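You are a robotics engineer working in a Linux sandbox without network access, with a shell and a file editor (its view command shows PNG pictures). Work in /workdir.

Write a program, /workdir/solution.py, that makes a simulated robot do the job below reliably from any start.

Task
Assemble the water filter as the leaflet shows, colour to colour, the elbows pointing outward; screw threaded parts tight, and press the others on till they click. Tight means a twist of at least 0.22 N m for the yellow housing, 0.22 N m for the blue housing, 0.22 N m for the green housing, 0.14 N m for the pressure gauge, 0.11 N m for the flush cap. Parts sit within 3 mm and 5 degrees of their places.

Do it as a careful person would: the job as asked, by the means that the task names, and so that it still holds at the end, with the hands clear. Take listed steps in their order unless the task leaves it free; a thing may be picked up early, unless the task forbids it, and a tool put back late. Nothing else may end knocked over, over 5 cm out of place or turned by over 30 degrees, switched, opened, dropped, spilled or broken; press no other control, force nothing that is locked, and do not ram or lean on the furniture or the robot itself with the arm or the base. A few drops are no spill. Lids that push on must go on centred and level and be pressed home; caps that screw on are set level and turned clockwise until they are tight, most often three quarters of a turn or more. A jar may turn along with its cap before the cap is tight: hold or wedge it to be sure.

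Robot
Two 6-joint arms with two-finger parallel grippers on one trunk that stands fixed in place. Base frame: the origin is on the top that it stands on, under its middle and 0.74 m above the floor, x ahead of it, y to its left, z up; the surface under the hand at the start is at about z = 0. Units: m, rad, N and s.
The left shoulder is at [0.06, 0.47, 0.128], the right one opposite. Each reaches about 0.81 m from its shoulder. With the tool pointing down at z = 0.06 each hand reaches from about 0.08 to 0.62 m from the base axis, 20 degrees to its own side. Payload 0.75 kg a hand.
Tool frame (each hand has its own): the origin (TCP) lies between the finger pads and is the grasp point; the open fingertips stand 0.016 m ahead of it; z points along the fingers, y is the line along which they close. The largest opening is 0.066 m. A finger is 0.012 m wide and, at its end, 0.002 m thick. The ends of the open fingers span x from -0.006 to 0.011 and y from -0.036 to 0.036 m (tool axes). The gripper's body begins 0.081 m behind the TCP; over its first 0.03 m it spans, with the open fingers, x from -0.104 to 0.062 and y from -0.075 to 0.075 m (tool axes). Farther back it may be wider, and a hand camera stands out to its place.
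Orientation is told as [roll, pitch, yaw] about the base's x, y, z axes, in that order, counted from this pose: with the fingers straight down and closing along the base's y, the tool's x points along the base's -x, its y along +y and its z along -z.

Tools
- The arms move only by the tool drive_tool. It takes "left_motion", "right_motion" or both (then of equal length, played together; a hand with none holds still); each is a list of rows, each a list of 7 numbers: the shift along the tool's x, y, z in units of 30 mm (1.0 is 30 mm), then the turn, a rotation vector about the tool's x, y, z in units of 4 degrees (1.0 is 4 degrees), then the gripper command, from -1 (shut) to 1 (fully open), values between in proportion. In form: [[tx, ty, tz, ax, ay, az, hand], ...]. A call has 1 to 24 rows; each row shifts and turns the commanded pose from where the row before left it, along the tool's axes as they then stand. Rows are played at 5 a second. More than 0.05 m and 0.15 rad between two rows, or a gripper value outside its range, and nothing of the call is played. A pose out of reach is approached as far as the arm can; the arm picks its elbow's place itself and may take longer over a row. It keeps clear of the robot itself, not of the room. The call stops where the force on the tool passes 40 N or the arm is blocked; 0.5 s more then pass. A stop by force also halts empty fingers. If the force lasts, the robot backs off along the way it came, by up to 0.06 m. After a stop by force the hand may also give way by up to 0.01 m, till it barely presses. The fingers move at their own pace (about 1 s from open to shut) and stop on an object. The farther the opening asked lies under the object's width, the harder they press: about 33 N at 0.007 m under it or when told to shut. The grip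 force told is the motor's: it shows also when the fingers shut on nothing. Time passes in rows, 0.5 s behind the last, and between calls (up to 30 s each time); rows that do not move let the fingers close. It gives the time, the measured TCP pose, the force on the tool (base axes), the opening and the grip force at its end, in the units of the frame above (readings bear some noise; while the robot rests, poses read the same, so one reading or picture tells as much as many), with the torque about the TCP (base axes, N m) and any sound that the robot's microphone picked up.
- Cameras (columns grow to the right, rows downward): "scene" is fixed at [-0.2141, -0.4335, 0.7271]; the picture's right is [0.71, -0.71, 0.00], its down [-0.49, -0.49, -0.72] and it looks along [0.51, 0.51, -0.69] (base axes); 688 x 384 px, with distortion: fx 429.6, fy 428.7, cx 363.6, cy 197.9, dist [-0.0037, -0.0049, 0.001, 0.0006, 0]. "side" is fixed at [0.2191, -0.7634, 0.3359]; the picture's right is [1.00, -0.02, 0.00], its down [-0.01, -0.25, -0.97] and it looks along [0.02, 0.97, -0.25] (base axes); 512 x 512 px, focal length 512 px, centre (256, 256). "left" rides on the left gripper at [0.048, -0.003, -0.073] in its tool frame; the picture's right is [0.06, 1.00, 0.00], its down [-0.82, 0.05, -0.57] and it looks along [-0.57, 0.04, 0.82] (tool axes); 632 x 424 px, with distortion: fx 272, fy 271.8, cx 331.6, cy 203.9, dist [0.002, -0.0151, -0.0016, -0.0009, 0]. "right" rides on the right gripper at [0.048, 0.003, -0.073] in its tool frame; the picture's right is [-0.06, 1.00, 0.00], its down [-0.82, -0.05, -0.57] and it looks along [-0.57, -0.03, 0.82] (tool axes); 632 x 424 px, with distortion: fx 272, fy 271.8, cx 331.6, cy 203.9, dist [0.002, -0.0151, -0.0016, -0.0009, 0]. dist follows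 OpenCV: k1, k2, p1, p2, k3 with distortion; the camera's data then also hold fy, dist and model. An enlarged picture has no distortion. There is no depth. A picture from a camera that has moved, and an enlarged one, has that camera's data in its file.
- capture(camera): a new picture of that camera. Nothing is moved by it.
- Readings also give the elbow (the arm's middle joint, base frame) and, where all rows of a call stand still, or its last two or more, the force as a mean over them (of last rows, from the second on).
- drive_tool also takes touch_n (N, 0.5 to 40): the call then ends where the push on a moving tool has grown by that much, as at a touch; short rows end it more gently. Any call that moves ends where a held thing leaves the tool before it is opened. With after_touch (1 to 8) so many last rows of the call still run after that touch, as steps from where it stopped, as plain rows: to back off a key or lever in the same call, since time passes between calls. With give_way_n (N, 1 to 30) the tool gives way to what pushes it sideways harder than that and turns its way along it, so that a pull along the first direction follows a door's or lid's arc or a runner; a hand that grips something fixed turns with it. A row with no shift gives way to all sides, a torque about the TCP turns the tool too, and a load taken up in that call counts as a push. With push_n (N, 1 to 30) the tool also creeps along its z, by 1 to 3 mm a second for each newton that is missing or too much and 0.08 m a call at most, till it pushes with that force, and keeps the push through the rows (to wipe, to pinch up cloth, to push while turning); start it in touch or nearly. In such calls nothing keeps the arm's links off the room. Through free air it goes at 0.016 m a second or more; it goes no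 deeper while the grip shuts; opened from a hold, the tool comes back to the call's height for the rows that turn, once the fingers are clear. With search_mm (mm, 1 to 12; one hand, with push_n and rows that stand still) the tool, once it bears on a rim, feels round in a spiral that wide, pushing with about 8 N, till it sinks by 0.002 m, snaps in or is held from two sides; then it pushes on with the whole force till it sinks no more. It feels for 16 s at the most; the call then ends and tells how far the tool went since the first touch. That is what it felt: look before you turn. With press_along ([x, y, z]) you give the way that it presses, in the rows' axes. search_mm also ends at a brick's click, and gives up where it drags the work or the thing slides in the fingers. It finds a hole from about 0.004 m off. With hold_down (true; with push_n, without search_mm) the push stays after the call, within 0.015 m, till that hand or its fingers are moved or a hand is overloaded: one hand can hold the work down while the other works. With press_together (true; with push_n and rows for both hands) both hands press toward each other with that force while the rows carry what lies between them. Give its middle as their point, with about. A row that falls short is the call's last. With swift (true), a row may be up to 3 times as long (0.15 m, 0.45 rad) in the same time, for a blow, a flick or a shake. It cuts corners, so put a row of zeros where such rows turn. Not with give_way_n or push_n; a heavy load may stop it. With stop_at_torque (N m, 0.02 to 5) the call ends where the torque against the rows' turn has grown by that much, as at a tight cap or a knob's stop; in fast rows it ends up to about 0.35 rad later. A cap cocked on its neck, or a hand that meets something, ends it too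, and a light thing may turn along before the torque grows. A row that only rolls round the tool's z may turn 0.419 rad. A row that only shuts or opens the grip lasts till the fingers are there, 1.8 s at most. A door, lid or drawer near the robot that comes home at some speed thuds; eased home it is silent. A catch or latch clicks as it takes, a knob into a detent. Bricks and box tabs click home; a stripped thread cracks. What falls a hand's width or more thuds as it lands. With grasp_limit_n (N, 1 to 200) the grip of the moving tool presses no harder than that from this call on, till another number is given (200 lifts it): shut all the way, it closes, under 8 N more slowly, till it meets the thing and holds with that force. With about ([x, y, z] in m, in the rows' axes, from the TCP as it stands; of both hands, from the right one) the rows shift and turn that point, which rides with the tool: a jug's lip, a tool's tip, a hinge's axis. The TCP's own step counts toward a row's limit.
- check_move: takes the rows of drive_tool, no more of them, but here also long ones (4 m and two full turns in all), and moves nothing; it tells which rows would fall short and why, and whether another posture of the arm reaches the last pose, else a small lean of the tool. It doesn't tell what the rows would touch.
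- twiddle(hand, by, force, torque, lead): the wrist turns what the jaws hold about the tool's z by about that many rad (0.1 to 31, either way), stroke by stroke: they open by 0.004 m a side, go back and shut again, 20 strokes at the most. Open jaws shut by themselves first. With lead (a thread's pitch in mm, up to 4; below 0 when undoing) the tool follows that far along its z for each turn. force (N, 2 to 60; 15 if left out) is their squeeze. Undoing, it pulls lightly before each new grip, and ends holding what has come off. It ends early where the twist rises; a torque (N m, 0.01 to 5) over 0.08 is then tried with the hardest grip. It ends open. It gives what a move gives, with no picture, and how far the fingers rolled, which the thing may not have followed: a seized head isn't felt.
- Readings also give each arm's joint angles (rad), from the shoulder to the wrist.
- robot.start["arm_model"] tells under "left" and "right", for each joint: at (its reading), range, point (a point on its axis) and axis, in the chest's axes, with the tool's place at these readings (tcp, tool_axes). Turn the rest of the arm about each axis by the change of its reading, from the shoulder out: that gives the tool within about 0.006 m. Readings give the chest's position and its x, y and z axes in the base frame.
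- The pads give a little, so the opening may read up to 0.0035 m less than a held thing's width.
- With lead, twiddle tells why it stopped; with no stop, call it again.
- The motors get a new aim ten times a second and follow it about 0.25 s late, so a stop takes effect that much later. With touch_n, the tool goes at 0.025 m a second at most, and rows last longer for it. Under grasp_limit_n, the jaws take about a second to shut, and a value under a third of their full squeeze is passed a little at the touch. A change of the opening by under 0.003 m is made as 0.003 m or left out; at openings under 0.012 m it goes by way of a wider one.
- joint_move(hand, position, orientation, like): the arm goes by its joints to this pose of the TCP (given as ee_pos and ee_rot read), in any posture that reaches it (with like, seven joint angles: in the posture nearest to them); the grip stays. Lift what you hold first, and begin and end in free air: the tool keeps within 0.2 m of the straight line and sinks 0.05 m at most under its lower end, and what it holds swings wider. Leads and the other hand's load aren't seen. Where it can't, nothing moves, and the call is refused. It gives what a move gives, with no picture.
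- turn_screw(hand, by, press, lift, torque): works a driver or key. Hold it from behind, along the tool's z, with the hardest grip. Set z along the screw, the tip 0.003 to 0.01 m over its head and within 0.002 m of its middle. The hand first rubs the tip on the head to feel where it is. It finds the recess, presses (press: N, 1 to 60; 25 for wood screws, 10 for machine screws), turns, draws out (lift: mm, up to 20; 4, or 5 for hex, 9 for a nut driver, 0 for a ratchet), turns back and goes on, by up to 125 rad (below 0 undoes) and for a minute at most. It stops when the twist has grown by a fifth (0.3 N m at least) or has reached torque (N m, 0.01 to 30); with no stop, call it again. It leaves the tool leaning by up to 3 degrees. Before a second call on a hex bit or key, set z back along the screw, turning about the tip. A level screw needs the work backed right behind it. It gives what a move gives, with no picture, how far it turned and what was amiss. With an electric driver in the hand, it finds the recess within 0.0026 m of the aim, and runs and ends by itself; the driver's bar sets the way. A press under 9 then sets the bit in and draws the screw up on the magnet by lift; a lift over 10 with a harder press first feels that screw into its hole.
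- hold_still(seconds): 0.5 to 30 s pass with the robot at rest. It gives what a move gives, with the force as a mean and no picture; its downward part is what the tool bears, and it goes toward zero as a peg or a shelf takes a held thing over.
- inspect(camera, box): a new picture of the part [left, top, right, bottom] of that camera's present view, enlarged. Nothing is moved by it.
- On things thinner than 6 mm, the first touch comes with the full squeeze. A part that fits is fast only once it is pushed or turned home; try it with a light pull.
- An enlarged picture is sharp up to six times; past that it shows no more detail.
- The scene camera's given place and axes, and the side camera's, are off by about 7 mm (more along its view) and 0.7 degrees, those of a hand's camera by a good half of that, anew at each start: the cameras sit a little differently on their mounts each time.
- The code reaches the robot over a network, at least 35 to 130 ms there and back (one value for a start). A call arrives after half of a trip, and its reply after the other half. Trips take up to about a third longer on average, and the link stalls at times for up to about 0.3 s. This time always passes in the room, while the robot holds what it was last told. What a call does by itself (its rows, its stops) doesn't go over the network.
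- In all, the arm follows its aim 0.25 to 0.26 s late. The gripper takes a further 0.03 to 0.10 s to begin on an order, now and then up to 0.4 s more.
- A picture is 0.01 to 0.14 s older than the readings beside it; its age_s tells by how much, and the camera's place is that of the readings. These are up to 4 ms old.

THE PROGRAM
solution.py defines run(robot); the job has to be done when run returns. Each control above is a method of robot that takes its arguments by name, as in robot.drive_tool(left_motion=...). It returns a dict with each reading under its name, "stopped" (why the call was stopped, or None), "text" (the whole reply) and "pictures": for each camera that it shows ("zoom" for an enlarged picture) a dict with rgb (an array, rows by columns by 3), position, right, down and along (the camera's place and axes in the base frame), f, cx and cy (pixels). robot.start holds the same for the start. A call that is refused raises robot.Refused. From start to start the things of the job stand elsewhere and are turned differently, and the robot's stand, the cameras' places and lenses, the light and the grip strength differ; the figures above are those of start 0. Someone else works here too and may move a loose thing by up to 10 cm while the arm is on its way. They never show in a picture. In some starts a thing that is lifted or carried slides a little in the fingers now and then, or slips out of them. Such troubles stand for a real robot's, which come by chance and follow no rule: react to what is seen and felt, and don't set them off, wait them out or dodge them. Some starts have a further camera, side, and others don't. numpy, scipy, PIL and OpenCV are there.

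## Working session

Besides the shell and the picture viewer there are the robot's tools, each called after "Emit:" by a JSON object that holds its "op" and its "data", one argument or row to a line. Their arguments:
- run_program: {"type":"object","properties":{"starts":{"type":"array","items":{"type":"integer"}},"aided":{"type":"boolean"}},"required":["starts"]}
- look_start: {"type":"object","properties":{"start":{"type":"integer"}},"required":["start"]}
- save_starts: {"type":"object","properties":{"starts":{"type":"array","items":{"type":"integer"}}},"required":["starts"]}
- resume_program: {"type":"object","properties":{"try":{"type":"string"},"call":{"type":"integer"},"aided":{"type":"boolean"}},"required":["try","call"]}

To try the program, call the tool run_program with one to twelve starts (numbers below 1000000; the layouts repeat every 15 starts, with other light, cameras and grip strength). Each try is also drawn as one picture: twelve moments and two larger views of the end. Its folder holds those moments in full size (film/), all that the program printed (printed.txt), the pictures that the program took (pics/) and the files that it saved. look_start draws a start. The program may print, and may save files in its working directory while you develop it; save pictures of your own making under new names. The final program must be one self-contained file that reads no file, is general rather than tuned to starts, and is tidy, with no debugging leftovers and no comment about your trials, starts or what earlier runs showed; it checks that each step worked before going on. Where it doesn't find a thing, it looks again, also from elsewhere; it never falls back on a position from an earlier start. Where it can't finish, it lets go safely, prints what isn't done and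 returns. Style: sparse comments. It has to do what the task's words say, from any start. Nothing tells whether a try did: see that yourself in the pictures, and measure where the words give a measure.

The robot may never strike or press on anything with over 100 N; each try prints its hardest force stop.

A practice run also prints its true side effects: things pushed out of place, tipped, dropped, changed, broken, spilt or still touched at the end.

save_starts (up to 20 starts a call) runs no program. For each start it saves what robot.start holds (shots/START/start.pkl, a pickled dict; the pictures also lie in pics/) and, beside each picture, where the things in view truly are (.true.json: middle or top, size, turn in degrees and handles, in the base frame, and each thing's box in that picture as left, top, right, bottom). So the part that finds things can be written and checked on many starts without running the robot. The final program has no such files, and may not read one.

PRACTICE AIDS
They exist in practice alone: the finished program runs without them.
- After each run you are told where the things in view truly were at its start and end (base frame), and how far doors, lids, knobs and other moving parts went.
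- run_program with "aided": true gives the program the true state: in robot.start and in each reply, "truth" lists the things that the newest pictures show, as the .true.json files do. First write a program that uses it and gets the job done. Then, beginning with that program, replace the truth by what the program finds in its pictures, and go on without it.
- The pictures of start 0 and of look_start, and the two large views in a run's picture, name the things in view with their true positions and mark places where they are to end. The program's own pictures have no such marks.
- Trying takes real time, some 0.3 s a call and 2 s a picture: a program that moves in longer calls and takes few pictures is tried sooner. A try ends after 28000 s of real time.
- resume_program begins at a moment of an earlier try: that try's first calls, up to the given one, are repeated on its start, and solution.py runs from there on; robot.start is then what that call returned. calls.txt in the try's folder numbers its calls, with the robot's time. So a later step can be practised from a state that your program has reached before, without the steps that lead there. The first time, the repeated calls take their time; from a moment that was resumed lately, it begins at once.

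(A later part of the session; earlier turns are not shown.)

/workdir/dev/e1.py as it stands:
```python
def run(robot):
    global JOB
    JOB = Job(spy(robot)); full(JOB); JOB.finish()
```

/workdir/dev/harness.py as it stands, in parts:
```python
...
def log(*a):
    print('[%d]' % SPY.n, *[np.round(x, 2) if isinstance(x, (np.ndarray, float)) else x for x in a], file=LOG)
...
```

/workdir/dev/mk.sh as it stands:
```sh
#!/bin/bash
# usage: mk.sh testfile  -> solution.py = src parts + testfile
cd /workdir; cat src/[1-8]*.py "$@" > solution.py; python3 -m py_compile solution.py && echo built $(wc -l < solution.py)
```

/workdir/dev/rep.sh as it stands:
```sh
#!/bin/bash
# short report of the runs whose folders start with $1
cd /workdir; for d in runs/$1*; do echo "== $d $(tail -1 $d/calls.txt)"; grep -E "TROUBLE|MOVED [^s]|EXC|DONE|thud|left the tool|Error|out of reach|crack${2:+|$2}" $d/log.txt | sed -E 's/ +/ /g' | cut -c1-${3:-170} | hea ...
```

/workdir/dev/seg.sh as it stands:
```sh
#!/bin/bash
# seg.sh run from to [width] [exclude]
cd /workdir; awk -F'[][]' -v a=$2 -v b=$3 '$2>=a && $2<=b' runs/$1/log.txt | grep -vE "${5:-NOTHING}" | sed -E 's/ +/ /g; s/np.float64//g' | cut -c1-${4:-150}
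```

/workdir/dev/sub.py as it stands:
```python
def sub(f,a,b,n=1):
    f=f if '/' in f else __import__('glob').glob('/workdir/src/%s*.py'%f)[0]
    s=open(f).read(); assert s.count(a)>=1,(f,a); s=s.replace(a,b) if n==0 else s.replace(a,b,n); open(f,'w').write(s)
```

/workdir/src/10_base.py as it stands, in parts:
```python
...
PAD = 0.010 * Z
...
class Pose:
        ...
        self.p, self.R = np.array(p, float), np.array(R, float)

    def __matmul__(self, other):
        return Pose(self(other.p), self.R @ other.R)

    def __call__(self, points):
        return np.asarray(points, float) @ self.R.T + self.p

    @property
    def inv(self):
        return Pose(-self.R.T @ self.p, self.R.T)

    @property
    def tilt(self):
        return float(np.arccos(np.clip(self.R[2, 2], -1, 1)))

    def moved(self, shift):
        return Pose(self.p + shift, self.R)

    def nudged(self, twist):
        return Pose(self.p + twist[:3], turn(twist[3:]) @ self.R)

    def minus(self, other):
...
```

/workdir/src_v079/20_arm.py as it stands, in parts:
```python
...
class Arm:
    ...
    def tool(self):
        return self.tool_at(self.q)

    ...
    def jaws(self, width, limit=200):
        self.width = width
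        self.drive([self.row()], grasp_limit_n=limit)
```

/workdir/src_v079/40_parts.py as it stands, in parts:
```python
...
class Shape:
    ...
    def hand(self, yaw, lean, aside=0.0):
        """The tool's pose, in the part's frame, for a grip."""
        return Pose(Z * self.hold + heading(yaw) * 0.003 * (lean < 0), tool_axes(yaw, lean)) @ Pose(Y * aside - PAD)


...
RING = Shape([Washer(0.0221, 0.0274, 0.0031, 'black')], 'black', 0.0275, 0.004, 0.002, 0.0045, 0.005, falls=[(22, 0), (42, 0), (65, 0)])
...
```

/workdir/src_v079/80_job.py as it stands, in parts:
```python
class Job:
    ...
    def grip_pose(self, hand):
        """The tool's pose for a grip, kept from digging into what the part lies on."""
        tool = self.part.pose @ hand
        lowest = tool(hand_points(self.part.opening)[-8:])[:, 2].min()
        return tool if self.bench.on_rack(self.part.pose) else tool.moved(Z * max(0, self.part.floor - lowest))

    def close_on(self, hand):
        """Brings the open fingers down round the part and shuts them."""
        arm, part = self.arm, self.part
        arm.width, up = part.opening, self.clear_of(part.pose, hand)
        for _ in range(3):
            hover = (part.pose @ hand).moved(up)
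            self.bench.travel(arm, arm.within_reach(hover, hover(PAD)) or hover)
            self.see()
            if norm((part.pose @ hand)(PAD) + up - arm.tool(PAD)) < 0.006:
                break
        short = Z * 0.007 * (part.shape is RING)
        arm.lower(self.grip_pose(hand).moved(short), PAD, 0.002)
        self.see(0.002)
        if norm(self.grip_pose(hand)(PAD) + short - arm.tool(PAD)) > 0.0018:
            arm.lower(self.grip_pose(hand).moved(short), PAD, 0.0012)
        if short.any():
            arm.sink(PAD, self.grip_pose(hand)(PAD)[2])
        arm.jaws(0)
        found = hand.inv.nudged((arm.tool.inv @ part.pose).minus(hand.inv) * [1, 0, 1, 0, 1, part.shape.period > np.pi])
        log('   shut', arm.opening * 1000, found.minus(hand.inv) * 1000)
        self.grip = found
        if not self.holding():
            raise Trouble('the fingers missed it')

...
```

```bash
cd /workdir/dev && python3 - <<'E'
from sub import sub
sub('80', """        short = Z * 0.007 * (part.shape is RING)
""", """        short = Z * part.straight
""")
sub('40', """    @property
    def solids(self):""", """    @property
    def straight(self):
        \"\"\"How much of their way down the fingers have to go straight, for want of room beside them.\"\"\"
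        return 0.007 if self.shape is RING else 0.014 * (self.opening - (self.across or self.shape.width) < 0.016)

    @property
    def solids(self):""")
sub('80', """        arm.jaws(0)
        found = hand.inv""", """        log('   at grip', (self.grip_pose(hand)(PAD) - arm.tool(PAD)) * 1000)
        arm.jaws(0)
        found = hand.inv""")
E
cd .. && dev/mk.sh dev/harness.py dev/exp.py dev/e1.py; cat dev/exp.py
```

```text
built 1944

def tr(name):
    if not SPY.truth: return ''
    L = [t for t in things() if t['name'] == name]
    if len(L) > 1 and JOB and JOB.arm: L = [min(L, key=lambda t: norm(np.array(t['centre']) - JOB.arm.tool.p))]
    return [(t['centre'], t['yaw'], t['tilt']) for t in L]
JOB = None
def dbg(view, part, pose, tag, extra=(), **kw):
    P = part.shape(pose.inv(view.pose.p)).points
    show(view, [(pose(np.array(P)) if len(P) else [], (255, 0, 255)), (extra, (0, 255, 0))], tag, part=part.name, pp=pose.p, pR=pose.R, **kw)
def resume(robot, path, n=None):
    global JOB
    spy(robot); JOB, SPY.cams = load(path, n)
    for a, o in zip(JOB.bench.arms, JOB.bench.arms[::-1]): a.read(robot.start); a.partner = o
    JOB.__dict__.setdefault('tried', None); JOB.seats = JOB.__dict__.get('all', JOB.seats); JOB.bench.__dict__.setdefault('mishaps', []); JOB.bench.rounds = max(JOB.bench.__dict__.get('rounds', 0), 0)
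    for p in JOB.bench.parts: p.__dict__.setdefault('threaded', False); p.__dict__.setdefault('across', 0.)
    return JOB
def go(job, until=99):
    for seat in job.seats[:until]:
        if not seat.done:
            log('STEP', seat.label)
            job.fit(seat); save((job, SPY.cams))

def dump(name, views):
    out = [dict(raw=np.clip(v.raw, 0, 255).astype(np.uint8), white=v.white, p=v.pose.p, R=v.pose.R, hidden=v.hidden.astype(np.uint8), focal=v.focal, centre=v.centre) for v in views if v]
    b = JOB.bench
    pickle.dump(dict(views=out, mp=b.manifold.p, mR=b.manifold.R, truth=SPY.truth), open(name + '.pkl', 'wb'))
def topple(job, part, spot, yaw, lean=1.2, rise=0.012):
    b = job.bench; job.part = part; pl = Planner(b, part)
    starts = [(pl.best_turn(a, part.pose, yaws, l, aside), l, a, aside) for a in b.arms for l in (-0.3, 0, 0.3) for aside, yaws in pl.grips(False)]
    (c, y), l, a, aside = min(starts, key=lambda s: s[0][0] + 2 * s[1])
    job.take(Leg(a, part.shape.hand(y, l, aside), None, l))
    best = (np.inf, None)
    for sp in [np.array([*spot, 0])] if spot else pl.spots([a]):
        for dy in np.arange(-1.5, 1.6, .3):
            for ln in (lean, lean - .15, lean - .3):
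                tool = Pose(sp, tool_axes(bearing(sp - a.chain.shoulder) + dy, ln)); tool = tool.moved(-((tool @ job.grip)(Z * part.shape.height / 2) - sp) * [1, 1, 0])
                low = min((tool @ job.grip)(part.shape.skin)[:, 2].min() - rise, tool(hand_points(.066))[:, 2].min() - .012); tool = tool.moved(-Z * low)
                best = min(best, (pl.cost(a, tool) + (dy - yaw) ** 2 + 10 * (lean - ln), tool), key=first_item)
    log('topple', part.name, best[0], best[1].p)
    job.carry(best[1] @ job.grip, 0.0); a.jaws(.066); job.grip = None; part.pose = None
    a.move(a.tool.moved(Z * .08)); log('TOPPLED', tr(part.name))

def full(job):
    import traceback
    try: job.work()
    except Exception: log('EXC', traceback.format_exc())
    log('DONE', sum(bool(s.part) for s in job.seats))
```

Emit:
{"op": "run_program", "data": {
  "starts": [52,53,54,55,56,57,58,59,60,61,62,63],
  "aided": true
}}

```text
start 52: the program ran to its end; ended at 1491 s after 965 calls; force stops 0; side effects: none; picture: runs/080_start52/film.png
truly, at the start (base frame, m): seal ring middle [0.442, 0.184, 0.029], turned -85.0 degrees; seal ring middle [0.449, 0.096, 0.029], turned -85.0 degrees; seal ring middle [0.456, 0.009, 0.029], turned -85.0 degrees; yellow cartridge middle [0.384, 0.266, 0.05], turned -100.0 degrees; yellow housing middle [0.409, -0.278, 0.063], turned -113.0 degrees; vent cap middle [0.161, -0.107, 0.009], turned -109.0 degrees; blue cartridge middle [0.501, 0.378, 0.05], turned -117.0 degrees; blue housing middle [0.483, -0.098, 0.063], turned -79.0 degrees; vent cap middle [0.179, -0.238, 0.009], turned -94.0 degrees; green cartridge middle [0.456, 0.267, 0.05], turned -74.0 degrees; green housing middle [0.35, -0.172, 0.063], turned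 -111.0 degrees; vent cap middle [0.304, -0.31, 0.009], turned -127.0 degrees; orange elbow middle [0.32, 0.277, 0.019], turned 165.0 degrees; teal elbow middle [0.324, 0.355, 0.019], turned -9.0 degrees; tap grip middle [0.218, 0.266, 0.015], turned 10.0 degrees; pressure gauge middle [0.106, 0.29, 0.016], turned -117.0 degrees
truly, at the end (base frame, m): seal ring middle [0.312, 0.132, 0.038], turned -146.0 degrees; seal ring middle [0.311, -0.051, 0.038], turned -141.0 degrees; seal ring middle [0.312, 0.041, 0.038], turned -156.0 degrees; yellow cartridge middle [0.312, 0.133, 0.086], turned -142.0 degrees; yellow housing middle [0.312, 0.133, 0.103], turned 132.0 degrees; vent cap middle [0.312, 0.133, 0.165], turned -78.0 degrees; blue cartridge middle [0.312, 0.041, 0.086], turned -160.0 degrees; blue housing middle [0.312, 0.041, 0.103], turned 118.0 degrees; vent cap middle [0.312, 0.041, 0.165], turned -93.0 degrees; green cartridge middle [0.312, -0.051, 0.086], turned -132.0 degrees; green housing middle [0.312, -0.051, 0.103], turned 53.0 degrees; vent cap middle [0.312, -0.051, 0.165], turned -96.0 degrees; orange elbow middle [0.24, 0.171, 0.055], turned -89.0 degrees; teal elbow middle [0.239, -0.089, 0.055], turned -91.0 degrees; tap grip middle [0.24, 0.103, 0.051], turned 92.0 degrees; pressure gauge middle [0.24, 0.041, 0.052], turned -28.0 degrees
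The filter is assembled.

start 53: the program ran to its end; ended at 931 s after 611 calls; force stops 0; side effects: none; picture: runs/080_start53/film.png
truly, at the start (base frame, m): seal ring middle [0.422, 0.083, 0.029], turned -94.0 degrees; seal ring middle [0.415, -0.005, 0.029], turned -94.0 degrees; seal ring middle [0.409, -0.092, 0.029], turned -94.0 degrees; yellow cartridge middle [0.39, 0.348, 0.05], turned -54.0 degrees; yellow housing middle [0.449, -0.277, 0.063], turned -111.0 degrees; vent cap middle [0.196, -0.196, 0.009], turned -91.0 degrees; blue cartridge middle [0.435, 0.418, 0.05], turned -114.0 degrees; blue housing middle [0.409, -0.193, 0.063], turned -79.0 degrees; vent cap middle [0.191, -0.155, 0.009], turned -111.0 degrees; green cartridge middle [0.444, 0.162, 0.05], turned -84.0 degrees; green housing middle [0.321, -0.217, 0.063], turned -85.0 degrees; vent cap middle [0.244, -0.198, 0.009], turned -75.0 degrees; orange elbow middle [0.324, 0.252, 0.019], turned -177.0 degrees; teal elbow middle [0.458, 0.253, 0.019], turned -23.0 degrees; tap grip middle [0.138, 0.156, 0.015], turned 24.0 degrees; pressure gauge middle [0.15, 0.347, 0.016], turned -99.0 degrees
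truly, at the end (base frame, m): seal ring middle [0.313, 0.132, 0.038], turned -146.0 degrees; seal ring middle [0.312, 0.04, 0.038], turned -147.0 degrees; seal ring middle [0.312, -0.052, 0.038], turned -32.0 degrees; yellow cartridge middle [0.312, 0.132, 0.086], turned -69.0 degrees; yellow housing middle [0.487, 0.358, 0.063], turned 81.0 degrees; vent cap middle [0.196, -0.196, 0.009], turned -91.0 degrees; blue cartridge middle [0.312, 0.04, 0.086], turned -174.0 degrees; blue housing middle [0.409, -0.193, 0.063], turned -79.0 degrees; vent cap middle [0.191, -0.155, 0.009], turned -111.0 degrees; green cartridge middle [0.312, -0.052, 0.087], turned -128.0 degrees; green housing middle [0.321, -0.217, 0.063], turned -85.0 degrees; vent cap middle [0.244, -0.198, 0.009], turned -75.0 degrees; orange elbow middle [0.324, 0.252, 0.019], turned -177.0 degrees; teal elbow middle [0.458, 0.253, 0.019], turned -23.0 degrees; tap grip middle [0.138, 0.156, 0.015], turned 24.0 degrees; pressure gauge middle [0.15, 0.347, 0.016], turned -99.0 degrees
yellow housing: the hand was stopped
yellow housing: it does not go over the cartridge
yellow housing: it was not found
yellow housing: it was not found
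yellow housing: it was not found
yellow housing: it was not found
Not done: yellow housing, blue housing, green housing, vent cap on the yellow housing, vent cap on the blue housing, vent cap on the green housing, flush cap, pressure gauge, tap grip, orange elbow, teal elbow

start 54: the program ran to its end; ended at 1499 s after 933 calls; force stops 0; side effects: none; picture: runs/080_start54/film.png
truly, at the start (base frame, m): seal ring middle [0.469, 0.162, 0.029], turned -97.0 degrees; seal ring middle [0.459, 0.074, 0.029], turned -97.0 degrees; seal ring middle [0.449, -0.013, 0.029], turned -97.0 degrees; yellow cartridge middle [0.433, 0.334, 0.05], turned -84.0 degrees; yellow housing middle [0.41, -0.27, 0.063], turned -71.0 degrees; vent cap middle [0.137, -0.116, 0.009], turned -97.0 degrees; blue cartridge middle [0.523, 0.296, 0.05], turned -95.0 degrees; blue housing middle [0.423, -0.12, 0.063], turned -73.0 degrees; vent cap middle [0.262, -0.245, 0.009], turned -114.0 degrees; green cartridge middle [0.402, 0.262, 0.05], turned -98.0 degrees; green housing middle [0.324, -0.21, 0.063], turned -106.0 degrees; vent cap middle [0.212, -0.286, 0.009], turned -60.0 degrees; orange elbow middle [0.331, 0.255, 0.019], turned -173.0 degrees; teal elbow middle [0.354, 0.352, 0.019], turned -14.0 degrees; tap grip middle [0.136, 0.164, 0.015], turned -12.0 degrees; pressure gauge middle [0.177, 0.255, 0.016], turned -67.0 degrees
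truly, at the end (base frame, m): seal ring middle [0.311, -0.052, 0.038], turned -139.0 degrees; seal ring middle [0.312, 0.132, 0.038], turned -138.0 degrees; seal ring middle [0.312, 0.04, 0.038], turned -153.0 degrees; yellow cartridge middle [0.312, 0.132, 0.086], turned -114.0 degrees; yellow housing middle [0.312, 0.132, 0.103], turned 148.0 degrees; vent cap middle [0.312, 0.132, 0.165], turned -82.0 degrees; blue cartridge middle [0.312, 0.04, 0.086], turned -140.0 degrees; blue housing middle [0.312, 0.04, 0.103], turned 122.0 degrees; vent cap middle [0.312, 0.04, 0.165], turned -99.0 degrees; green cartridge middle [0.311, -0.052, 0.086], turned -157.0 degrees; green housing middle [0.311, -0.052, 0.103], turned 61.0 degrees; vent cap middle [0.311, -0.052, 0.165], turned -45.0 degrees; orange elbow middle [0.24, 0.17, 0.055], turned -91.0 degrees; teal elbow middle [0.239, -0.09, 0.055], turned -90.0 degrees; tap grip middle [0.24, 0.102, 0.051], turned 90.0 degrees; pressure gauge middle [0.24, 0.04, 0.052], turned 35.0 degrees
The filter is assembled.

start 55: the program ran to its end; ended at 1753 s after 1180 calls; force stops 0; side effects: none; picture: runs/080_start55/film.png
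truly, at the start (base frame, m): seal ring middle [0.433, 0.15, 0.029], turned -97.0 degrees; seal ring middle [0.422, 0.063, 0.029], turned -97.0 degrees; seal ring middle [0.412, -0.025, 0.029], turned -97.0 degrees; yellow cartridge middle [0.464, 0.27, 0.05], turned -82.0 degrees; yellow housing middle [0.452, -0.29, 0.063], turned -73.0 degrees; vent cap middle [0.131, -0.096, 0.009], turned -127.0 degrees; blue cartridge middle [0.412, 0.405, 0.05], turned -122.0 degrees; blue housing middle [0.411, -0.2, 0.063], turned -108.0 degrees; vent cap middle [0.287, -0.232, 0.009], turned -113.0 degrees; green cartridge middle [0.387, 0.237, 0.05], turned -90.0 degrees; green housing middle [0.306, -0.173, 0.063], turned -83.0 degrees; vent cap middle [0.128, -0.303, 0.009], turned -87.0 degrees; orange elbow middle [0.32, 0.239, 0.019], turned -176.0 degrees; teal elbow middle [0.318, 0.344, 0.019], turned -19.0 degrees; tap grip middle [0.158, 0.273, 0.015], turned -27.0 degrees; pressure gauge middle [0.232, 0.326, 0.016], turned -91.0 degrees
truly, at the end (base frame, m): seal ring middle [0.312, 0.131, 0.038], turned -144.0 degrees; seal ring middle [0.312, 0.039, 0.038], turned -155.0 degrees; seal ring middle [0.312, -0.053, 0.038], turned -26.0 degrees; yellow cartridge middle [0.312, 0.132, 0.086], turned -111.0 degrees; yellow housing middle [0.312, 0.132, 0.103], turned 144.0 degrees; vent cap middle [0.312, 0.132, 0.165], turned -96.0 degrees; blue cartridge middle [0.312, 0.04, 0.086], turned -165.0 degrees; blue housing middle [0.312, 0.04, 0.103], turned 90.0 degrees; vent cap middle [0.312, 0.04, 0.165], turned -98.0 degrees; green cartridge middle [0.312, -0.052, 0.086], turned -150.0 degrees; green housing middle [0.312, -0.052, 0.103], turned -8.0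 degrees; vent cap middle [0.312, -0.052, 0.165], turned -87.0 degrees; orange elbow middle [0.24, 0.17, 0.055], turned -89.0 degrees; teal elbow middle [0.239, -0.09, 0.055], turned -91.0 degrees; tap grip middle [0.24, 0.102, 0.051], turned 90.0 degrees; pressure gauge middle [0.24, 0.04, 0.052], turned -4.0 degrees
The filter is assembled.

start 56: the program ran to its end; ended at 1702 s after 1048 calls; force stops 1, the hardest at 40 N; side effects: none; picture: runs/080_start56/film.png
truly, at the start (base frame, m): seal ring middle [0.417, 0.123, 0.029], turned -76.0 degrees; seal ring middle [0.438, 0.037, 0.029], turned -76.0 degrees; seal ring middle [0.459, -0.048, 0.029], turned -76.0 degrees; yellow cartridge middle [0.504, 0.203, 0.05], turned -103.0 degrees; yellow housing middle [0.51, -0.256, 0.063], turned -69.0 degrees; vent cap middle [0.297, -0.182, 0.009], turned -77.0 degrees; blue cartridge middle [0.48, 0.348, 0.05], turned -106.0 degrees; blue housing middle [0.463, -0.146, 0.063], turned -63.0 degrees; vent cap middle [0.289, -0.236, 0.009], turned -114.0 degrees; green cartridge middle [0.444, 0.224, 0.05], turned -72.0 degrees; green housing middle [0.37, -0.222, 0.063], turned -118.0 degrees; vent cap middle [0.204, -0.166, 0.009], turned -70.0 degrees; orange elbow middle [0.357, 0.248, 0.019], turned -151.0 degrees; teal elbow middle [0.376, 0.367, 0.019], turned 9.0 degrees; tap grip middle [0.218, 0.286, 0.015], turned -31.0 degrees; pressure gauge middle [0.111, 0.269, 0.016], turned -75.0 degrees
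truly, at the end (base frame, m): seal ring middle [0.311, 0.134, 0.038], turned -137.0 degrees; seal ring middle [0.312, 0.041, 0.038], turned -153.0 degrees; seal ring middle [0.311, -0.051, 0.038], turned -30.0 degrees; yellow cartridge middle [0.311, 0.133, 0.086], turned -133.0 degrees; yellow housing middle [0.311, 0.133, 0.103], turned 162.0 degrees; vent cap middle [0.311, 0.133, 0.165], turned -18.0 degrees; blue cartridge middle [0.311, 0.041, 0.086], turned -151.0 degrees; blue housing middle [0.311, 0.041, 0.103], turned 163.0 degrees; vent cap middle [0.311, -0.051, 0.165], turned -99.0 degrees; green cartridge middle [0.311, -0.051, 0.086], turned -147.0 degrees; green housing middle [0.311, -0.051, 0.103], turned 61.0 degrees; vent cap middle [0.311, 0.041, 0.165], turned -68.0 degrees; orange elbow middle [0.239, 0.171, 0.055], turned -88.0 degrees; teal elbow middle [0.239, -0.089, 0.055], turned -91.0 degrees; tap grip middle [0.239, 0.103, 0.051], turned 91.0 degrees; pressure gauge middle [0.239, 0.041, 0.052], turned 41.0 degrees
teal elbow: the hand was stopped
The filter is assembled.

start 57: the program ran to its end; ended at 1671 s after 1023 calls; force stops 0; side effects: none; picture: runs/080_start57/film.png
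truly, at the start (base frame, m): seal ring middle [0.407, 0.108, 0.029], turned -84.0 degrees; seal ring middle [0.416, 0.02, 0.029], turned -84.0 degrees; seal ring middle [0.425, -0.068, 0.029], turned -84.0 degrees; yellow cartridge middle [0.387, 0.294, 0.05], turned -90.0 degrees; yellow housing middle [0.501, -0.281, 0.063], turned -108.0 degrees; vent cap middle [0.113, -0.05, 0.009], turned -96.0 degrees; blue cartridge middle [0.45, 0.347, 0.05], turned -78.0 degrees; blue housing middle [0.409, -0.157, 0.063], turned -79.0 degrees; vent cap middle [0.199, -0.168, 0.009], turned -110.0 degrees; green cartridge middle [0.442, 0.234, 0.05], turned -120.0 degrees; green housing middle [0.31, -0.216, 0.063], turned -112.0 degrees; vent cap middle [0.148, -0.158, 0.009], turned -81.0 degrees; orange elbow middle [0.264, 0.307, 0.019], turned -178.0 degrees; teal elbow middle [0.301, 0.383, 0.019], turned -7.0 degrees; tap grip middle [0.32, 0.244, 0.015], turned 16.0 degrees; pressure gauge middle [0.141, 0.196, 0.016], turned -112.0 degrees
truly, at the end (base frame, m): seal ring middle [0.312, 0.133, 0.038], turned -139.0 degrees; seal ring middle [0.312, 0.041, 0.038], turned -153.0 degrees; seal ring middle [0.312, -0.052, 0.038], turned -34.0 degrees; yellow cartridge middle [0.312, 0.133, 0.086], turned -89.0 degrees; yellow housing middle [0.312, 0.133, 0.103], turned 102.0 degrees; vent cap middle [0.312, 0.133, 0.165], turned -64.0 degrees; blue cartridge middle [0.312, 0.041, 0.086], turned -121.0 degrees; blue housing middle [0.312, 0.041, 0.103], turned 116.0 degrees; vent cap middle [0.312, 0.041, 0.165], turned -125.0 degrees; green cartridge middle [0.312, -0.051, 0.086], turned -176.0 degrees; green housing middle [0.312, -0.051, 0.103], turned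 -60.0 degrees; vent cap middle [0.312, -0.051, 0.165], turned -95.0 degrees; orange elbow middle [0.24, 0.171, 0.055], turned -88.0 degrees; teal elbow middle [0.24, -0.089, 0.055], turned -91.0 degrees; tap grip middle [0.24, 0.103, 0.051], turned 90.0 degrees; pressure gauge middle [0.24, 0.041, 0.052], turned 6.0 degrees
The filter is assembled.

start 58: the program ran to its end; ended at 1542 s after 962 calls; force stops 0; side effects: none; picture: runs/080_start58/film.png
truly, at the start (base frame, m): seal ring middle [0.421, 0.099, 0.029], turned -82.0 degrees; seal ring middle [0.434, 0.012, 0.029], turned -82.0 degrees; seal ring middle [0.446, -0.075, 0.029], turned -82.0 degrees; yellow cartridge middle [0.333, 0.393, 0.05], turned -97.0 degrees; yellow housing middle [0.548, -0.145, 0.063], turned -52.0 degrees; vent cap middle [0.138, -0.09, 0.009], turned -77.0 degrees; blue cartridge middle [0.261, 0.336, 0.05], turned -122.0 degrees; blue housing middle [0.42, -0.178, 0.063], turned -98.0 degrees; vent cap middle [0.146, -0.15, 0.009], turned -59.0 degrees; green cartridge middle [0.401, 0.24, 0.05], turned -76.0 degrees; green housing middle [0.332, -0.225, 0.063], turned -98.0 degrees; vent cap middle [0.318, -0.16, 0.009], turned -101.0 degrees; orange elbow middle [0.415, 0.172, 0.019], turned -161.0 degrees; teal elbow middle [0.398, 0.335, 0.019], turned 6.0 degrees; tap grip middle [0.161, 0.165, 0.015], turned 12.0 degrees; pressure gauge middle [0.124, 0.26, 0.016], turned -73.0 degrees
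truly, at the end (base frame, m): seal ring middle [0.312, 0.131, 0.038], turned -138.0 degrees; seal ring middle [0.311, 0.04, 0.038], turned -155.0 degrees; seal ring middle [0.311, -0.052, 0.038], turned -37.0 degrees; yellow cartridge middle [0.312, 0.132, 0.086], turned -158.0 degrees; yellow housing middle [0.312, 0.132, 0.103], turned -165.0 degrees; vent cap middle [0.312, 0.132, 0.165], turned -44.0 degrees; blue cartridge middle [0.312, 0.04, 0.086], turned -152.0 degrees; blue housing middle [0.312, 0.04, 0.103], turned 127.0 degrees; vent cap middle [0.312, -0.052, 0.165], turned -74.0 degrees; green cartridge middle [0.312, -0.052, 0.086], turned -135.0 degrees; green housing middle [0.312, -0.052, 0.103], turned 66.0 degrees; vent cap middle [0.312, 0.04, 0.165], turned -86.0 degrees; orange elbow middle [0.24, 0.17, 0.055], turned -89.0 degrees; teal elbow middle [0.24, -0.09, 0.055], turned -90.0 degrees; tap grip middle [0.24, 0.102, 0.051], turned 91.0 degrees; pressure gauge middle [0.24, 0.04, 0.052], turned 45.0 degrees
The filter is assembled.

start 59: the program ran to its end; ended at 1657 s after 1047 calls; force stops 0; side effects: none; picture: runs/080_start59/film.png
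truly, at the start (base frame, m): seal ring middle [0.419, 0.086, 0.029], turned -90.0 degrees; seal ring middle [0.42, -0.002, 0.029], turned -90.0 degrees; seal ring middle [0.42, -0.09, 0.029], turned -90.0 degrees; yellow cartridge middle [0.377, 0.339, 0.05], turned -108.0 degrees; yellow housing middle [0.512, -0.228, 0.063], turned -119.0 degrees; vent cap middle [0.141, -0.097, 0.009], turned -60.0 degrees; blue cartridge middle [0.425, 0.394, 0.05], turned -87.0 degrees; blue housing middle [0.424, -0.222, 0.063], turned -87.0 degrees; vent cap middle [0.195, -0.162, 0.009], turned -107.0 degrees; green cartridge middle [0.385, 0.244, 0.05], turned -113.0 degrees; green housing middle [0.338, -0.213, 0.063], turned -110.0 degrees; vent cap middle [0.139, -0.183, 0.009], turned -110.0 degrees; orange elbow middle [0.295, 0.265, 0.019], turned 170.0 degrees; teal elbow middle [0.447, 0.26, 0.019], turned -8.0 degrees; tap grip middle [0.125, 0.131, 0.015], turned -15.0 degrees; pressure gauge middle [0.219, 0.32, 0.016], turned -112.0 degrees
truly, at the end (base frame, m): seal ring middle [0.312, 0.132, 0.038], turned -141.0 degrees; seal ring middle [0.312, 0.04, 0.038], turned -27.0 degrees; seal ring middle [0.311, -0.051, 0.038], turned -35.0 degrees; yellow cartridge middle [0.312, 0.132, 0.086], turned -124.0 degrees; yellow housing middle [0.312, 0.132, 0.103], turned 124.0 degrees; vent cap middle [0.312, 0.132, 0.165], turned -31.0 degrees; blue cartridge middle [0.312, 0.04, 0.086], turned -133.0 degrees; blue housing middle [0.312, 0.04, 0.103], turned 154.0 degrees; vent cap middle [0.312, 0.04, 0.165], turned -107.0 degrees; green cartridge middle [0.312, -0.052, 0.086], turned -173.0 degrees; green housing middle [0.312, -0.052, 0.103], turned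 53.0 degrees; vent cap middle [0.312, -0.052, 0.165], turned -126.0 degrees; orange elbow middle [0.24, 0.17, 0.055], turned -89.0 degrees; teal elbow middle [0.239, -0.09, 0.055], turned -91.0 degrees; tap grip middle [0.24, 0.102, 0.051], turned 91.0 degrees; pressure gauge middle [0.24, 0.04, 0.052], turned -26.0 degrees
orange elbow: it is not where it was
The filter is assembled.

start 60: the program ran to its end; ended at 1730 s after 1202 calls; force stops 0; side effects: none; picture: runs/080_start60/film.png
truly, at the start (base frame, m): seal ring middle [0.322, 0.096, 0.029], turned -92.0 degrees; seal ring middle [0.318, 0.008, 0.029], turned -92.0 degrees; seal ring middle [0.315, -0.08, 0.029], turned -92.0 degrees; yellow cartridge middle [0.307, 0.317, 0.05], turned -81.0 degrees; yellow housing middle [0.441, -0.24, 0.063], turned -72.0 degrees; vent cap middle [0.102, -0.147, 0.009], turned -88.0 degrees; blue cartridge middle [0.285, 0.393, 0.05], turned -59.0 degrees; blue housing middle [0.333, -0.197, 0.063], turned -58.0 degrees; vent cap middle [0.169, -0.155, 0.009], turned -122.0 degrees; green cartridge middle [0.348, 0.255, 0.05], turned -99.0 degrees; green housing middle [0.239, -0.239, 0.063], turned -88.0 degrees; vent cap middle [0.109, -0.245, 0.009], turned -108.0 degrees; orange elbow middle [0.29, 0.249, 0.019], turned -155.0 degrees; teal elbow middle [0.128, 0.314, 0.019], turned 6.0 degrees; tap grip middle [0.189, 0.277, 0.015], turned -37.0 degrees; pressure gauge middle [0.04, 0.329, 0.016], turned -70.0 degrees
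truly, at the end (base frame, m): seal ring middle [0.213, 0.132, 0.038], turned -155.0 degrees; seal ring middle [0.211, 0.039, 0.038], turned -169.0 degrees; seal ring middle [0.212, -0.052, 0.038], turned -21.0 degrees; yellow cartridge middle [0.212, 0.132, 0.086], turned -96.0 degrees; yellow housing middle [0.212, 0.132, 0.103], turned -3.0 degrees; vent cap middle [0.212, 0.04, 0.165], turned -104.0 degrees; blue cartridge middle [0.212, 0.04, 0.086], turned -120.0 degrees; blue housing middle [0.212, 0.04, 0.103], turned 120.0 degrees; vent cap middle [0.212, 0.132, 0.165], turned -137.0 degrees; green cartridge middle [0.212, -0.052, 0.086], turned -130.0 degrees; green housing middle [0.212, -0.052, 0.103], turned 73.0 degrees; vent cap middle [0.212, -0.052, 0.165], turned -109.0 degrees; orange elbow middle [0.14, 0.17, 0.055], turned -89.0 degrees; teal elbow middle [0.14, -0.09, 0.055], turned -90.0 degrees; tap grip middle [0.14, 0.102, 0.051], turned 90.0 degrees; pressure gauge middle [0.14, 0.04, 0.052], turned -113.0 degrees
teal elbow: it does not point the right way
The filter is assembled.

start 61: the program ran to its end; ended at 1488 s after 977 calls; force stops 0; side effects: none; picture: runs/080_start61/film.png
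truly, at the start (base frame, m): seal ring middle [0.421, 0.106, 0.029], turned -91.0 degrees; seal ring middle [0.42, 0.018, 0.029], turned -91.0 degrees; seal ring middle [0.418, -0.07, 0.029], turned -91.0 degrees; yellow cartridge middle [0.438, 0.328, 0.05], turned -97.0 degrees; yellow housing middle [0.426, -0.273, 0.063], turned -107.0 degrees; vent cap middle [0.155, -0.08, 0.009], turned -75.0 degrees; blue cartridge middle [0.344, 0.391, 0.05], turned -95.0 degrees; blue housing middle [0.437, -0.164, 0.063], turned -84.0 degrees; vent cap middle [0.148, -0.19, 0.009], turned -118.0 degrees; green cartridge middle [0.448, 0.265, 0.05], turned -92.0 degrees; green housing middle [0.318, -0.204, 0.063], turned -99.0 degrees; vent cap middle [0.189, -0.236, 0.009], turned -116.0 degrees; orange elbow middle [0.354, 0.271, 0.019], turned 154.0 degrees; teal elbow middle [0.318, 0.33, 0.019], turned -18.0 degrees; tap grip middle [0.153, 0.207, 0.015], turned -31.0 degrees; pressure gauge middle [0.202, 0.346, 0.016], turned -88.0 degrees
truly, at the end (base frame, m): seal ring middle [0.312, 0.133, 0.038], turned -141.0 degrees; seal ring middle [0.312, 0.041, 0.038], turned -155.0 degrees; seal ring middle [0.311, -0.051, 0.038], turned -34.0 degrees; yellow cartridge middle [0.312, 0.132, 0.086], turned -81.0 degrees; yellow housing middle [0.312, 0.132, 0.103], turned 135.0 degrees; vent cap middle [0.312, 0.132, 0.165], turned -59.0 degrees; blue cartridge middle [0.312, 0.04, 0.086], turned -140.0 degrees; blue housing middle [0.312, 0.04, 0.103], turned 145.0 degrees; vent cap middle [0.312, 0.04, 0.165], turned -134.0 degrees; green cartridge middle [0.312, -0.052, 0.086], turned -165.0 degrees; green housing middle [0.312, -0.052, 0.103], turned 63.0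 degrees; vent cap middle [0.312, -0.052, 0.165], turned -116.0 degrees; orange elbow middle [0.24, 0.17, 0.055], turned -89.0 degrees; teal elbow middle [0.24, -0.09, 0.055], turned -90.0 degrees; tap grip middle [0.24, 0.102, 0.051], turned 90.0 degrees; pressure gauge middle [0.24, 0.04, 0.052], turned 32.0 degrees
The filter is assembled.

start 62: the program ran to its end; ended at 1589 s after 969 calls; force stops 0; side effects: none; picture: runs/080_start62/film.png
truly, at the start (base frame, m): seal ring middle [0.428, 0.116, 0.029], turned -91.0 degrees; seal ring middle [0.426, 0.028, 0.029], turned -91.0 degrees; seal ring middle [0.425, -0.06, 0.029], turned -91.0 degrees; yellow cartridge middle [0.397, 0.316, 0.05], turned -78.0 degrees; yellow housing middle [0.453, -0.302, 0.063], turned -56.0 degrees; vent cap middle [0.216, -0.155, 0.009], turned -74.0 degrees; blue cartridge middle [0.488, 0.315, 0.05], turned -90.0 degrees; blue housing middle [0.408, -0.178, 0.063], turned -106.0 degrees; vent cap middle [0.164, -0.188, 0.009], turned -54.0 degrees; green cartridge middle [0.471, 0.259, 0.05], turned -76.0 degrees; green housing middle [0.31, -0.196, 0.063], turned -79.0 degrees; vent cap middle [0.295, -0.311, 0.009], turned -70.0 degrees; orange elbow middle [0.406, 0.228, 0.019], turned 157.0 degrees; teal elbow middle [0.312, 0.316, 0.019], turned 3.0 degrees; tap grip middle [0.228, 0.239, 0.015], turned -12.0 degrees; pressure gauge middle [0.146, 0.249, 0.016], turned -79.0 degrees
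truly, at the end (base frame, m): seal ring middle [0.311, 0.132, 0.038], turned -140.0 degrees; seal ring middle [0.312, 0.04, 0.038], turned -153.0 degrees; seal ring middle [0.312, -0.051, 0.038], turned -38.0 degrees; yellow cartridge middle [0.312, 0.133, 0.086], turned -108.0 degrees; yellow housing middle [0.312, 0.133, 0.103], turned -162.0 degrees; vent cap middle [0.312, 0.133, 0.165], turned -44.0 degrees; blue cartridge middle [0.312, 0.041, 0.086], turned -45.0 degrees; blue housing middle [0.312, 0.041, 0.103], turned 120.0 degrees; vent cap middle [0.312, 0.041, 0.165], turned -69.0 degrees; green cartridge middle [0.312, -0.051, 0.086], turned -136.0 degrees; green housing middle [0.312, -0.051, 0.103], turned 86.0 degrees; vent cap middle [0.312, -0.051, 0.165], turned -56.0 degrees; orange elbow middle [0.239, 0.171, 0.055], turned -89.0 degrees; teal elbow middle [0.24, -0.089, 0.055], turned -89.0 degrees; tap grip middle [0.24, 0.103, 0.051], turned 90.0 degrees; pressure gauge middle [0.24, 0.041, 0.052], turned 36.0 degrees
The filter is assembled.

start 63: the program ran to its end; ended at 1509 s after 968 calls; force stops 0; side effects: none; picture: runs/080_start63/film.png
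truly, at the start (base frame, m): seal ring middle [0.407, 0.071, 0.029], turned -89.0 degrees; seal ring middle [0.409, -0.017, 0.029], turned -89.0 degrees; seal ring middle [0.41, -0.105, 0.029], turned -89.0 degrees; yellow cartridge middle [0.378, 0.265, 0.05], turned -91.0 degrees; yellow housing middle [0.448, -0.307, 0.063], turned -109.0 degrees; vent cap middle [0.196, -0.171, 0.009], turned -98.0 degrees; blue cartridge middle [0.511, 0.38, 0.05], turned -69.0 degrees; blue housing middle [0.409, -0.188, 0.063], turned -98.0 degrees; vent cap middle [0.153, -0.207, 0.009], turned -81.0 degrees; green cartridge middle [0.411, 0.198, 0.05], turned -87.0 degrees; green housing middle [0.309, -0.214, 0.063], turned -106.0 degrees; vent cap middle [0.15, -0.283, 0.009], turned -118.0 degrees; orange elbow middle [0.418, 0.143, 0.019], turned 178.0 degrees; teal elbow middle [0.313, 0.256, 0.019], turned -33.0 degrees; tap grip middle [0.227, 0.265, 0.015], turned 19.0 degrees; pressure gauge middle [0.158, 0.226, 0.016], turned -91.0 degrees
truly, at the end (base frame, m): seal ring middle [0.312, 0.133, 0.038], turned -139.0 degrees; seal ring middle [0.312, 0.04, 0.038], turned -28.0 degrees; seal ring middle [0.311, -0.051, 0.038], turned -35.0 degrees; yellow cartridge middle [0.312, 0.132, 0.087], turned -103.0 degrees; yellow housing middle [0.312, 0.132, 0.103], turned 118.0 degrees; vent cap middle [0.312, 0.132, 0.165], turned -71.0 degrees; blue cartridge middle [0.312, 0.04, 0.086], turned -113.0 degrees; blue housing middle [0.312, 0.04, 0.103], turned 112.0 degrees; vent cap middle [0.312, 0.04, 0.165], turned -96.0 degrees; green cartridge middle [0.311, -0.052, 0.086], turned -131.0 degrees; green housing middle [0.311, -0.052, 0.103], turned 35.0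 degrees; vent cap middle [0.311, -0.052, 0.165], turned -117.0 degrees; orange elbow middle [0.24, 0.171, 0.055], turned -89.0 degrees; teal elbow middle [0.239, -0.089, 0.055], turned -91.0 degrees; tap grip middle [0.24, 0.103, 0.051], turned 92.0 degrees; pressure gauge middle [0.24, 0.041, 0.052], turned 26.0 degrees
The filter is assembled.
```

```bash
cd /workdir; dev/rep.sh 080; echo; grep -n "STEP yellow housing" runs/080_start53/log.txt | head -3
```

```text
== runs/080_start52 965 1490.8 s drive_tool
[964] DONE 17
== runs/080_start53 611 930.8 s drive_tool
[302] MOVED yellow housing [0.101, -0.15, 0.027] 90 by 106.85 hand 234.08
[302] drive_tool stopped in row 5 (left hand): the held thing left the tool; the commanded pose is now the measured one stopped in row 5 (left hand): the held thing left 
[304] TROUBLE yellow housing the hand was stopped [([0.101, -0.15, 0.027], -13.0, 90)]
[418] TROUBLE yellow housing it does not go over the cartridge [([0.314, 0.131, 0.199], -163.0, 177)]
[472] TROUBLE yellow housing it was not found [([0.487, 0.358, 0.063], 81.0, 180)]
[518] TROUBLE yellow housing it was not found [([0.487, 0.358, 0.063], 81.0, 180)]
[563] TROUBLE yellow housing it was not found [([0.487, 0.358, 0.063], 81.0, 180)]
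[609] TROUBLE yellow housing it was not found [([0.487, 0.358, 0.063], 81.0, 180)]
[609] DONE 6
== runs/080_start54 933 1498.9 s drive_tool
[932] DONE 17
== runs/080_start55 1180 1752.8 s drive_tool
[1179] DONE 17
== runs/080_start56 1048 1701.5 s drive_tool
[945] TROUBLE teal elbow the hand was stopped [([0.122, -0.063, 0.019], -92.0, 1)]
[1047] DONE 17
== runs/080_start57 1023 1670.9 s drive_tool
[1021] DONE 17
== runs/080_start58 962 1542.0 s drive_tool
[961] DONE 17
== runs/080_start59 1047 1657.4 s drive_tool
[870] MOVED orange elbow [0.334, 0.295, 0.019] 0 by 49.2 hand 79.03
[871] MOVED orange elbow [0.341, 0.3, 0.019] 0 by 8.6 hand 85.0
[871] TROUBLE orange elbow it is not where it was [([0.341, 0.3, 0.019], 178.0, 0)]
[872] MOVED orange elbow [0.355, 0.311, 0.019] 0 by 17.8 hand 97.98
[1045] DONE 17
== runs/080_start60 1202 1729.6 s drive_tool
[967] MOVED teal elbow [0.171, -0.171, 0.011] 93 by 100.9 hand 118.44
[1040] TROUBLE teal elbow it does not point the right way [([0.171, -0.17, 0.01], 60.0, 95)]
[1200] DONE 17
== runs/080_start61 977 1488.0 s drive_tool
[976] DONE 17
== runs/080_start62 969 1589.4 s drive_tool
[967] DONE 17
== runs/080_start63 968 1508.5 s drive_tool
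[967] DONE 17

184:[271] STEP yellow housing
223:[373] STEP yellow housing
258:[472] STEP yellow housing
```

```bash
cd /workdir && dev/seg.sh 080_start53 271 472 220
```

```text
[271] seated [-0.48 0.28 2.24 -0. -0. -0. ] 117 0.45 [([0.312, -0.052, 0.087], -128.0, 0)]
[271] END green cartridge [([0.312, -0.052, 0.087], -128.0, 0)]
[271] saved
[271] STEP yellow housing
[271] direct 146.5 [(0.1, 'left', 0), (9.1, 'left', 0.15), (36.1, 'left', 0.3), (81.1, 'left', 0.45)]
[271] plan 2.11 2.0 right 0.0 0.0 [120. -60. 0.] 0.0
[273] see [-0.28 1.08 0.68 -0. -0. -0. ] 110 0.83
[274] lower [-0.88 0.78 0.69] [ 2.02 -3.75 3.23 1.01 -2.05 -0.43]
[275] see [ 0.02 -0.01 -0.68 -0. -0. -0. ] 101 0.77
[276] at grip [-1.46 0.64 -0.49]
[277] shut 52.4 [ 0.46 0. 0.4 0. -2.62 -0. ]
[279] in hand [-0.2 0.78 0.37 -1.73 0.14 0. ] 104 0.79 104 104
[282] in hand [ 0.3 0.07 -0.51 -0.92 0.21 -0. ] 107 0.81 107 107
[286] direct 0.1 [(0.1, 'left', 0), (9.1, 'left', 0.15), (36.1, 'left', 0.3), (81.1, 'left', 0.45)]
[286] plan 0.1 2.0 left 0 0.0 [312.78 131.78 39.96] 0.0
[292] see [-1.67 1.8 1.31 -0. 0. -0. ] 111 0.84
[293] lower [-1.16 -0.84 2.98] [ 0.92 -2.36 -5.76 3.6 2.37 1.87]
[294] see [-0.45 0.41 0.18 -0. -0. -0. ] 89 0.67
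[295] lower [-0.19 -0.06 3.57] [-0.88 -8.85 3.8 3.18 -3.6 -1.04]
[296] lower [-0.9 -0.95 0.85] [ 1.34 4.95 -11.63 1.39 7.25 3.39]
[298] at grip [-1.27 -0.83 0.57]
[299] shut 52.0 [ 1.18 0. -0.45 0. 9.7 -0. ]
[301] in hand [-0.15 -0.46 0.29 1.5 -0.11 -0. ] 94 0.71 94 94
[302] MOVED yellow housing [0.101, -0.15, 0.027] 90 by 106.85 hand 234.08
[302] drive_tool stopped in row 5 (left hand): the held thing left the tool; the commanded pose is now the measured one stopped in row 5 (left hand): the held thing left the tool; the commanded pose is now the measured o
[304] TROUBLE yellow housing the hand was stopped [([0.101, -0.15, 0.027], -13.0, 90)]
[354] manifold [ 0.74 0.47 0. -0. 0. 0.67] 10 [-0.55 0.22 0.04 0. 0. 0. ]
[354] found blue housing 0.82 [ 410. -194. 0.]
[354] found green housing 0.85 [ 322. -218. 0.]
[354] found vent cap 0.72 [ 246. -200. 0.]
[354] found vent cap 0.72 [ 198. -196. 0.]
[354] found vent cap 0.71 [ 194. -156. 0.]
[354] found flush cap 0.87 [278. 404. 0.]
[354] found pressure gauge 0.92 [152. 348. 0.]
[354] found tap grip 0.75 [140. 158. 0.]
[354] found orange elbow 0.82 [316. 252. 0.]
[354] found teal elbow 0.77 [452. 256. 0.]
[354] stray yellow housing 0.44 [ 106. -138. 0.]
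[354] stray yellow housing 0.35 [ 74. -242. 0.]
[364] study [(93, 0.49), (74, 0.45), (78, 0.4), (70, 0.38), (75, 0.34)] [ 103.77 -140.34 26.65] 90.0 [([0.101, -0.15, 0.027], -13.0, 90)]
[373] study [(77, 0.42), (75, 0.4), (73, 0.36), (73, 0.33)] [ 82.06 -235.96 26.92] 90.0 [([0.101, -0.15, 0.027], -13.0, 90)]
[373] saved
[373] STEP yellow housing
[383] tipping 0.62
[383] plan 0.62 2.0 left 0.0 53.0 [400. 360. 0.] 0.0
[389] see [-1.77 -4.9 1.98 0. -0. 21.78] 48 0.36
[390] lower [ 1.81 -0.01 0.21] [ -1.04 0.77 -5.23 -20.19 4.85 19.97]
[391] see [-0.96 -0.05 -0.24 -0. 0. -8.98] 37 0.28
[392] at grip [ 1.3 -0.83 -0.59]
[393] shut 53.4 [ 0.33 0. 1.17 -0. 5.61 0. ]
[395] in hand [ 6.54 -0.18 -5.29 -0.16 -0.57 -0. ] 78 0.59 26 78
[399] in hand [ 0.2 -0.08 -0.06 0.02 -0.13 0. ] 75 0.57 75 75
[403] direct 0.1 [(0.1, 'left', 0), (9.1, 'left', 0.15), (36.1, 'left', 0.3), (81.1, 'left', 0.45)]
[403] plan 0.1 2.0 left 0 0.0 [312.78 131.78 39.96] 0.0
[405] see [ 6.41 2.14 1.51 0. -0. -0. ] 50 0.38
[407] see [-1.18 -0.75 2.04 -0. -0. -0. ] 46 0.35
[408] lower [-0.22 0.51 0.17] [-0.14 -5.08 5.87 -1.83 -6.56 -1.51]
[409] see [ 0.47 0.67 0.38 -0. -0. -0. ] 43 0.33
[410] at grip [-1.09 1.25 -0.73]
[411] shut 53.7 [1.52 0. 0.44 0. 1.19 0. ]
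[413] in hand [ 4.43 0.14 -7.19 1. 0.31 0. ] 64 0.48 27 64
[416] in hand [ 0.33 -0.19 -0.5 1.1 0.09 -0. ] 62 0.47 62 68
[416] fix [ 0.17 0.02 0.19 -0.04 0.15 1.03] 61 1.0
[418] TROUBLE yellow housing it does not go over the cartridge [([0.314, 0.131, 0.199], -163.0, 177)]
[423] in hand [ 1.32 -0.42 -5.77 -0.51 -0.08 -0. ] 78 0.59 22 78
[472] manifold [ 1.05 0.32 -0.02 0. -0. 1.15] 12 [-2.55 2.22 0.04 0. 0. 0. ]
[472] found blue housing 0.79 [ 408. -196. 0.]
[472] found green housing 0.86 [ 324. -218. 0.]
[472] found vent cap 0.77 [ 246. -200. 0.]
[472] found vent cap 0.75 [ 198. -196. 0.]
[472] found vent cap 0.75 [ 194. -156. 0.]
[472] found flush cap 0.88 [278. 404. 0.]
[472] found pressure gauge 0.92 [152. 348. 0.]
[472] found tap grip 0.79 [140. 158. 0.]
[472] found orange elbow 0.78 [316. 254. 0.]
[472] found teal elbow 0.72 [452. 258. 0.]
[472] saved
[472] STEP yellow housing
[472] TROUBLE yellow housing it was not found [([0.487, 0.358, 0.063], 81.0, 180)]
```

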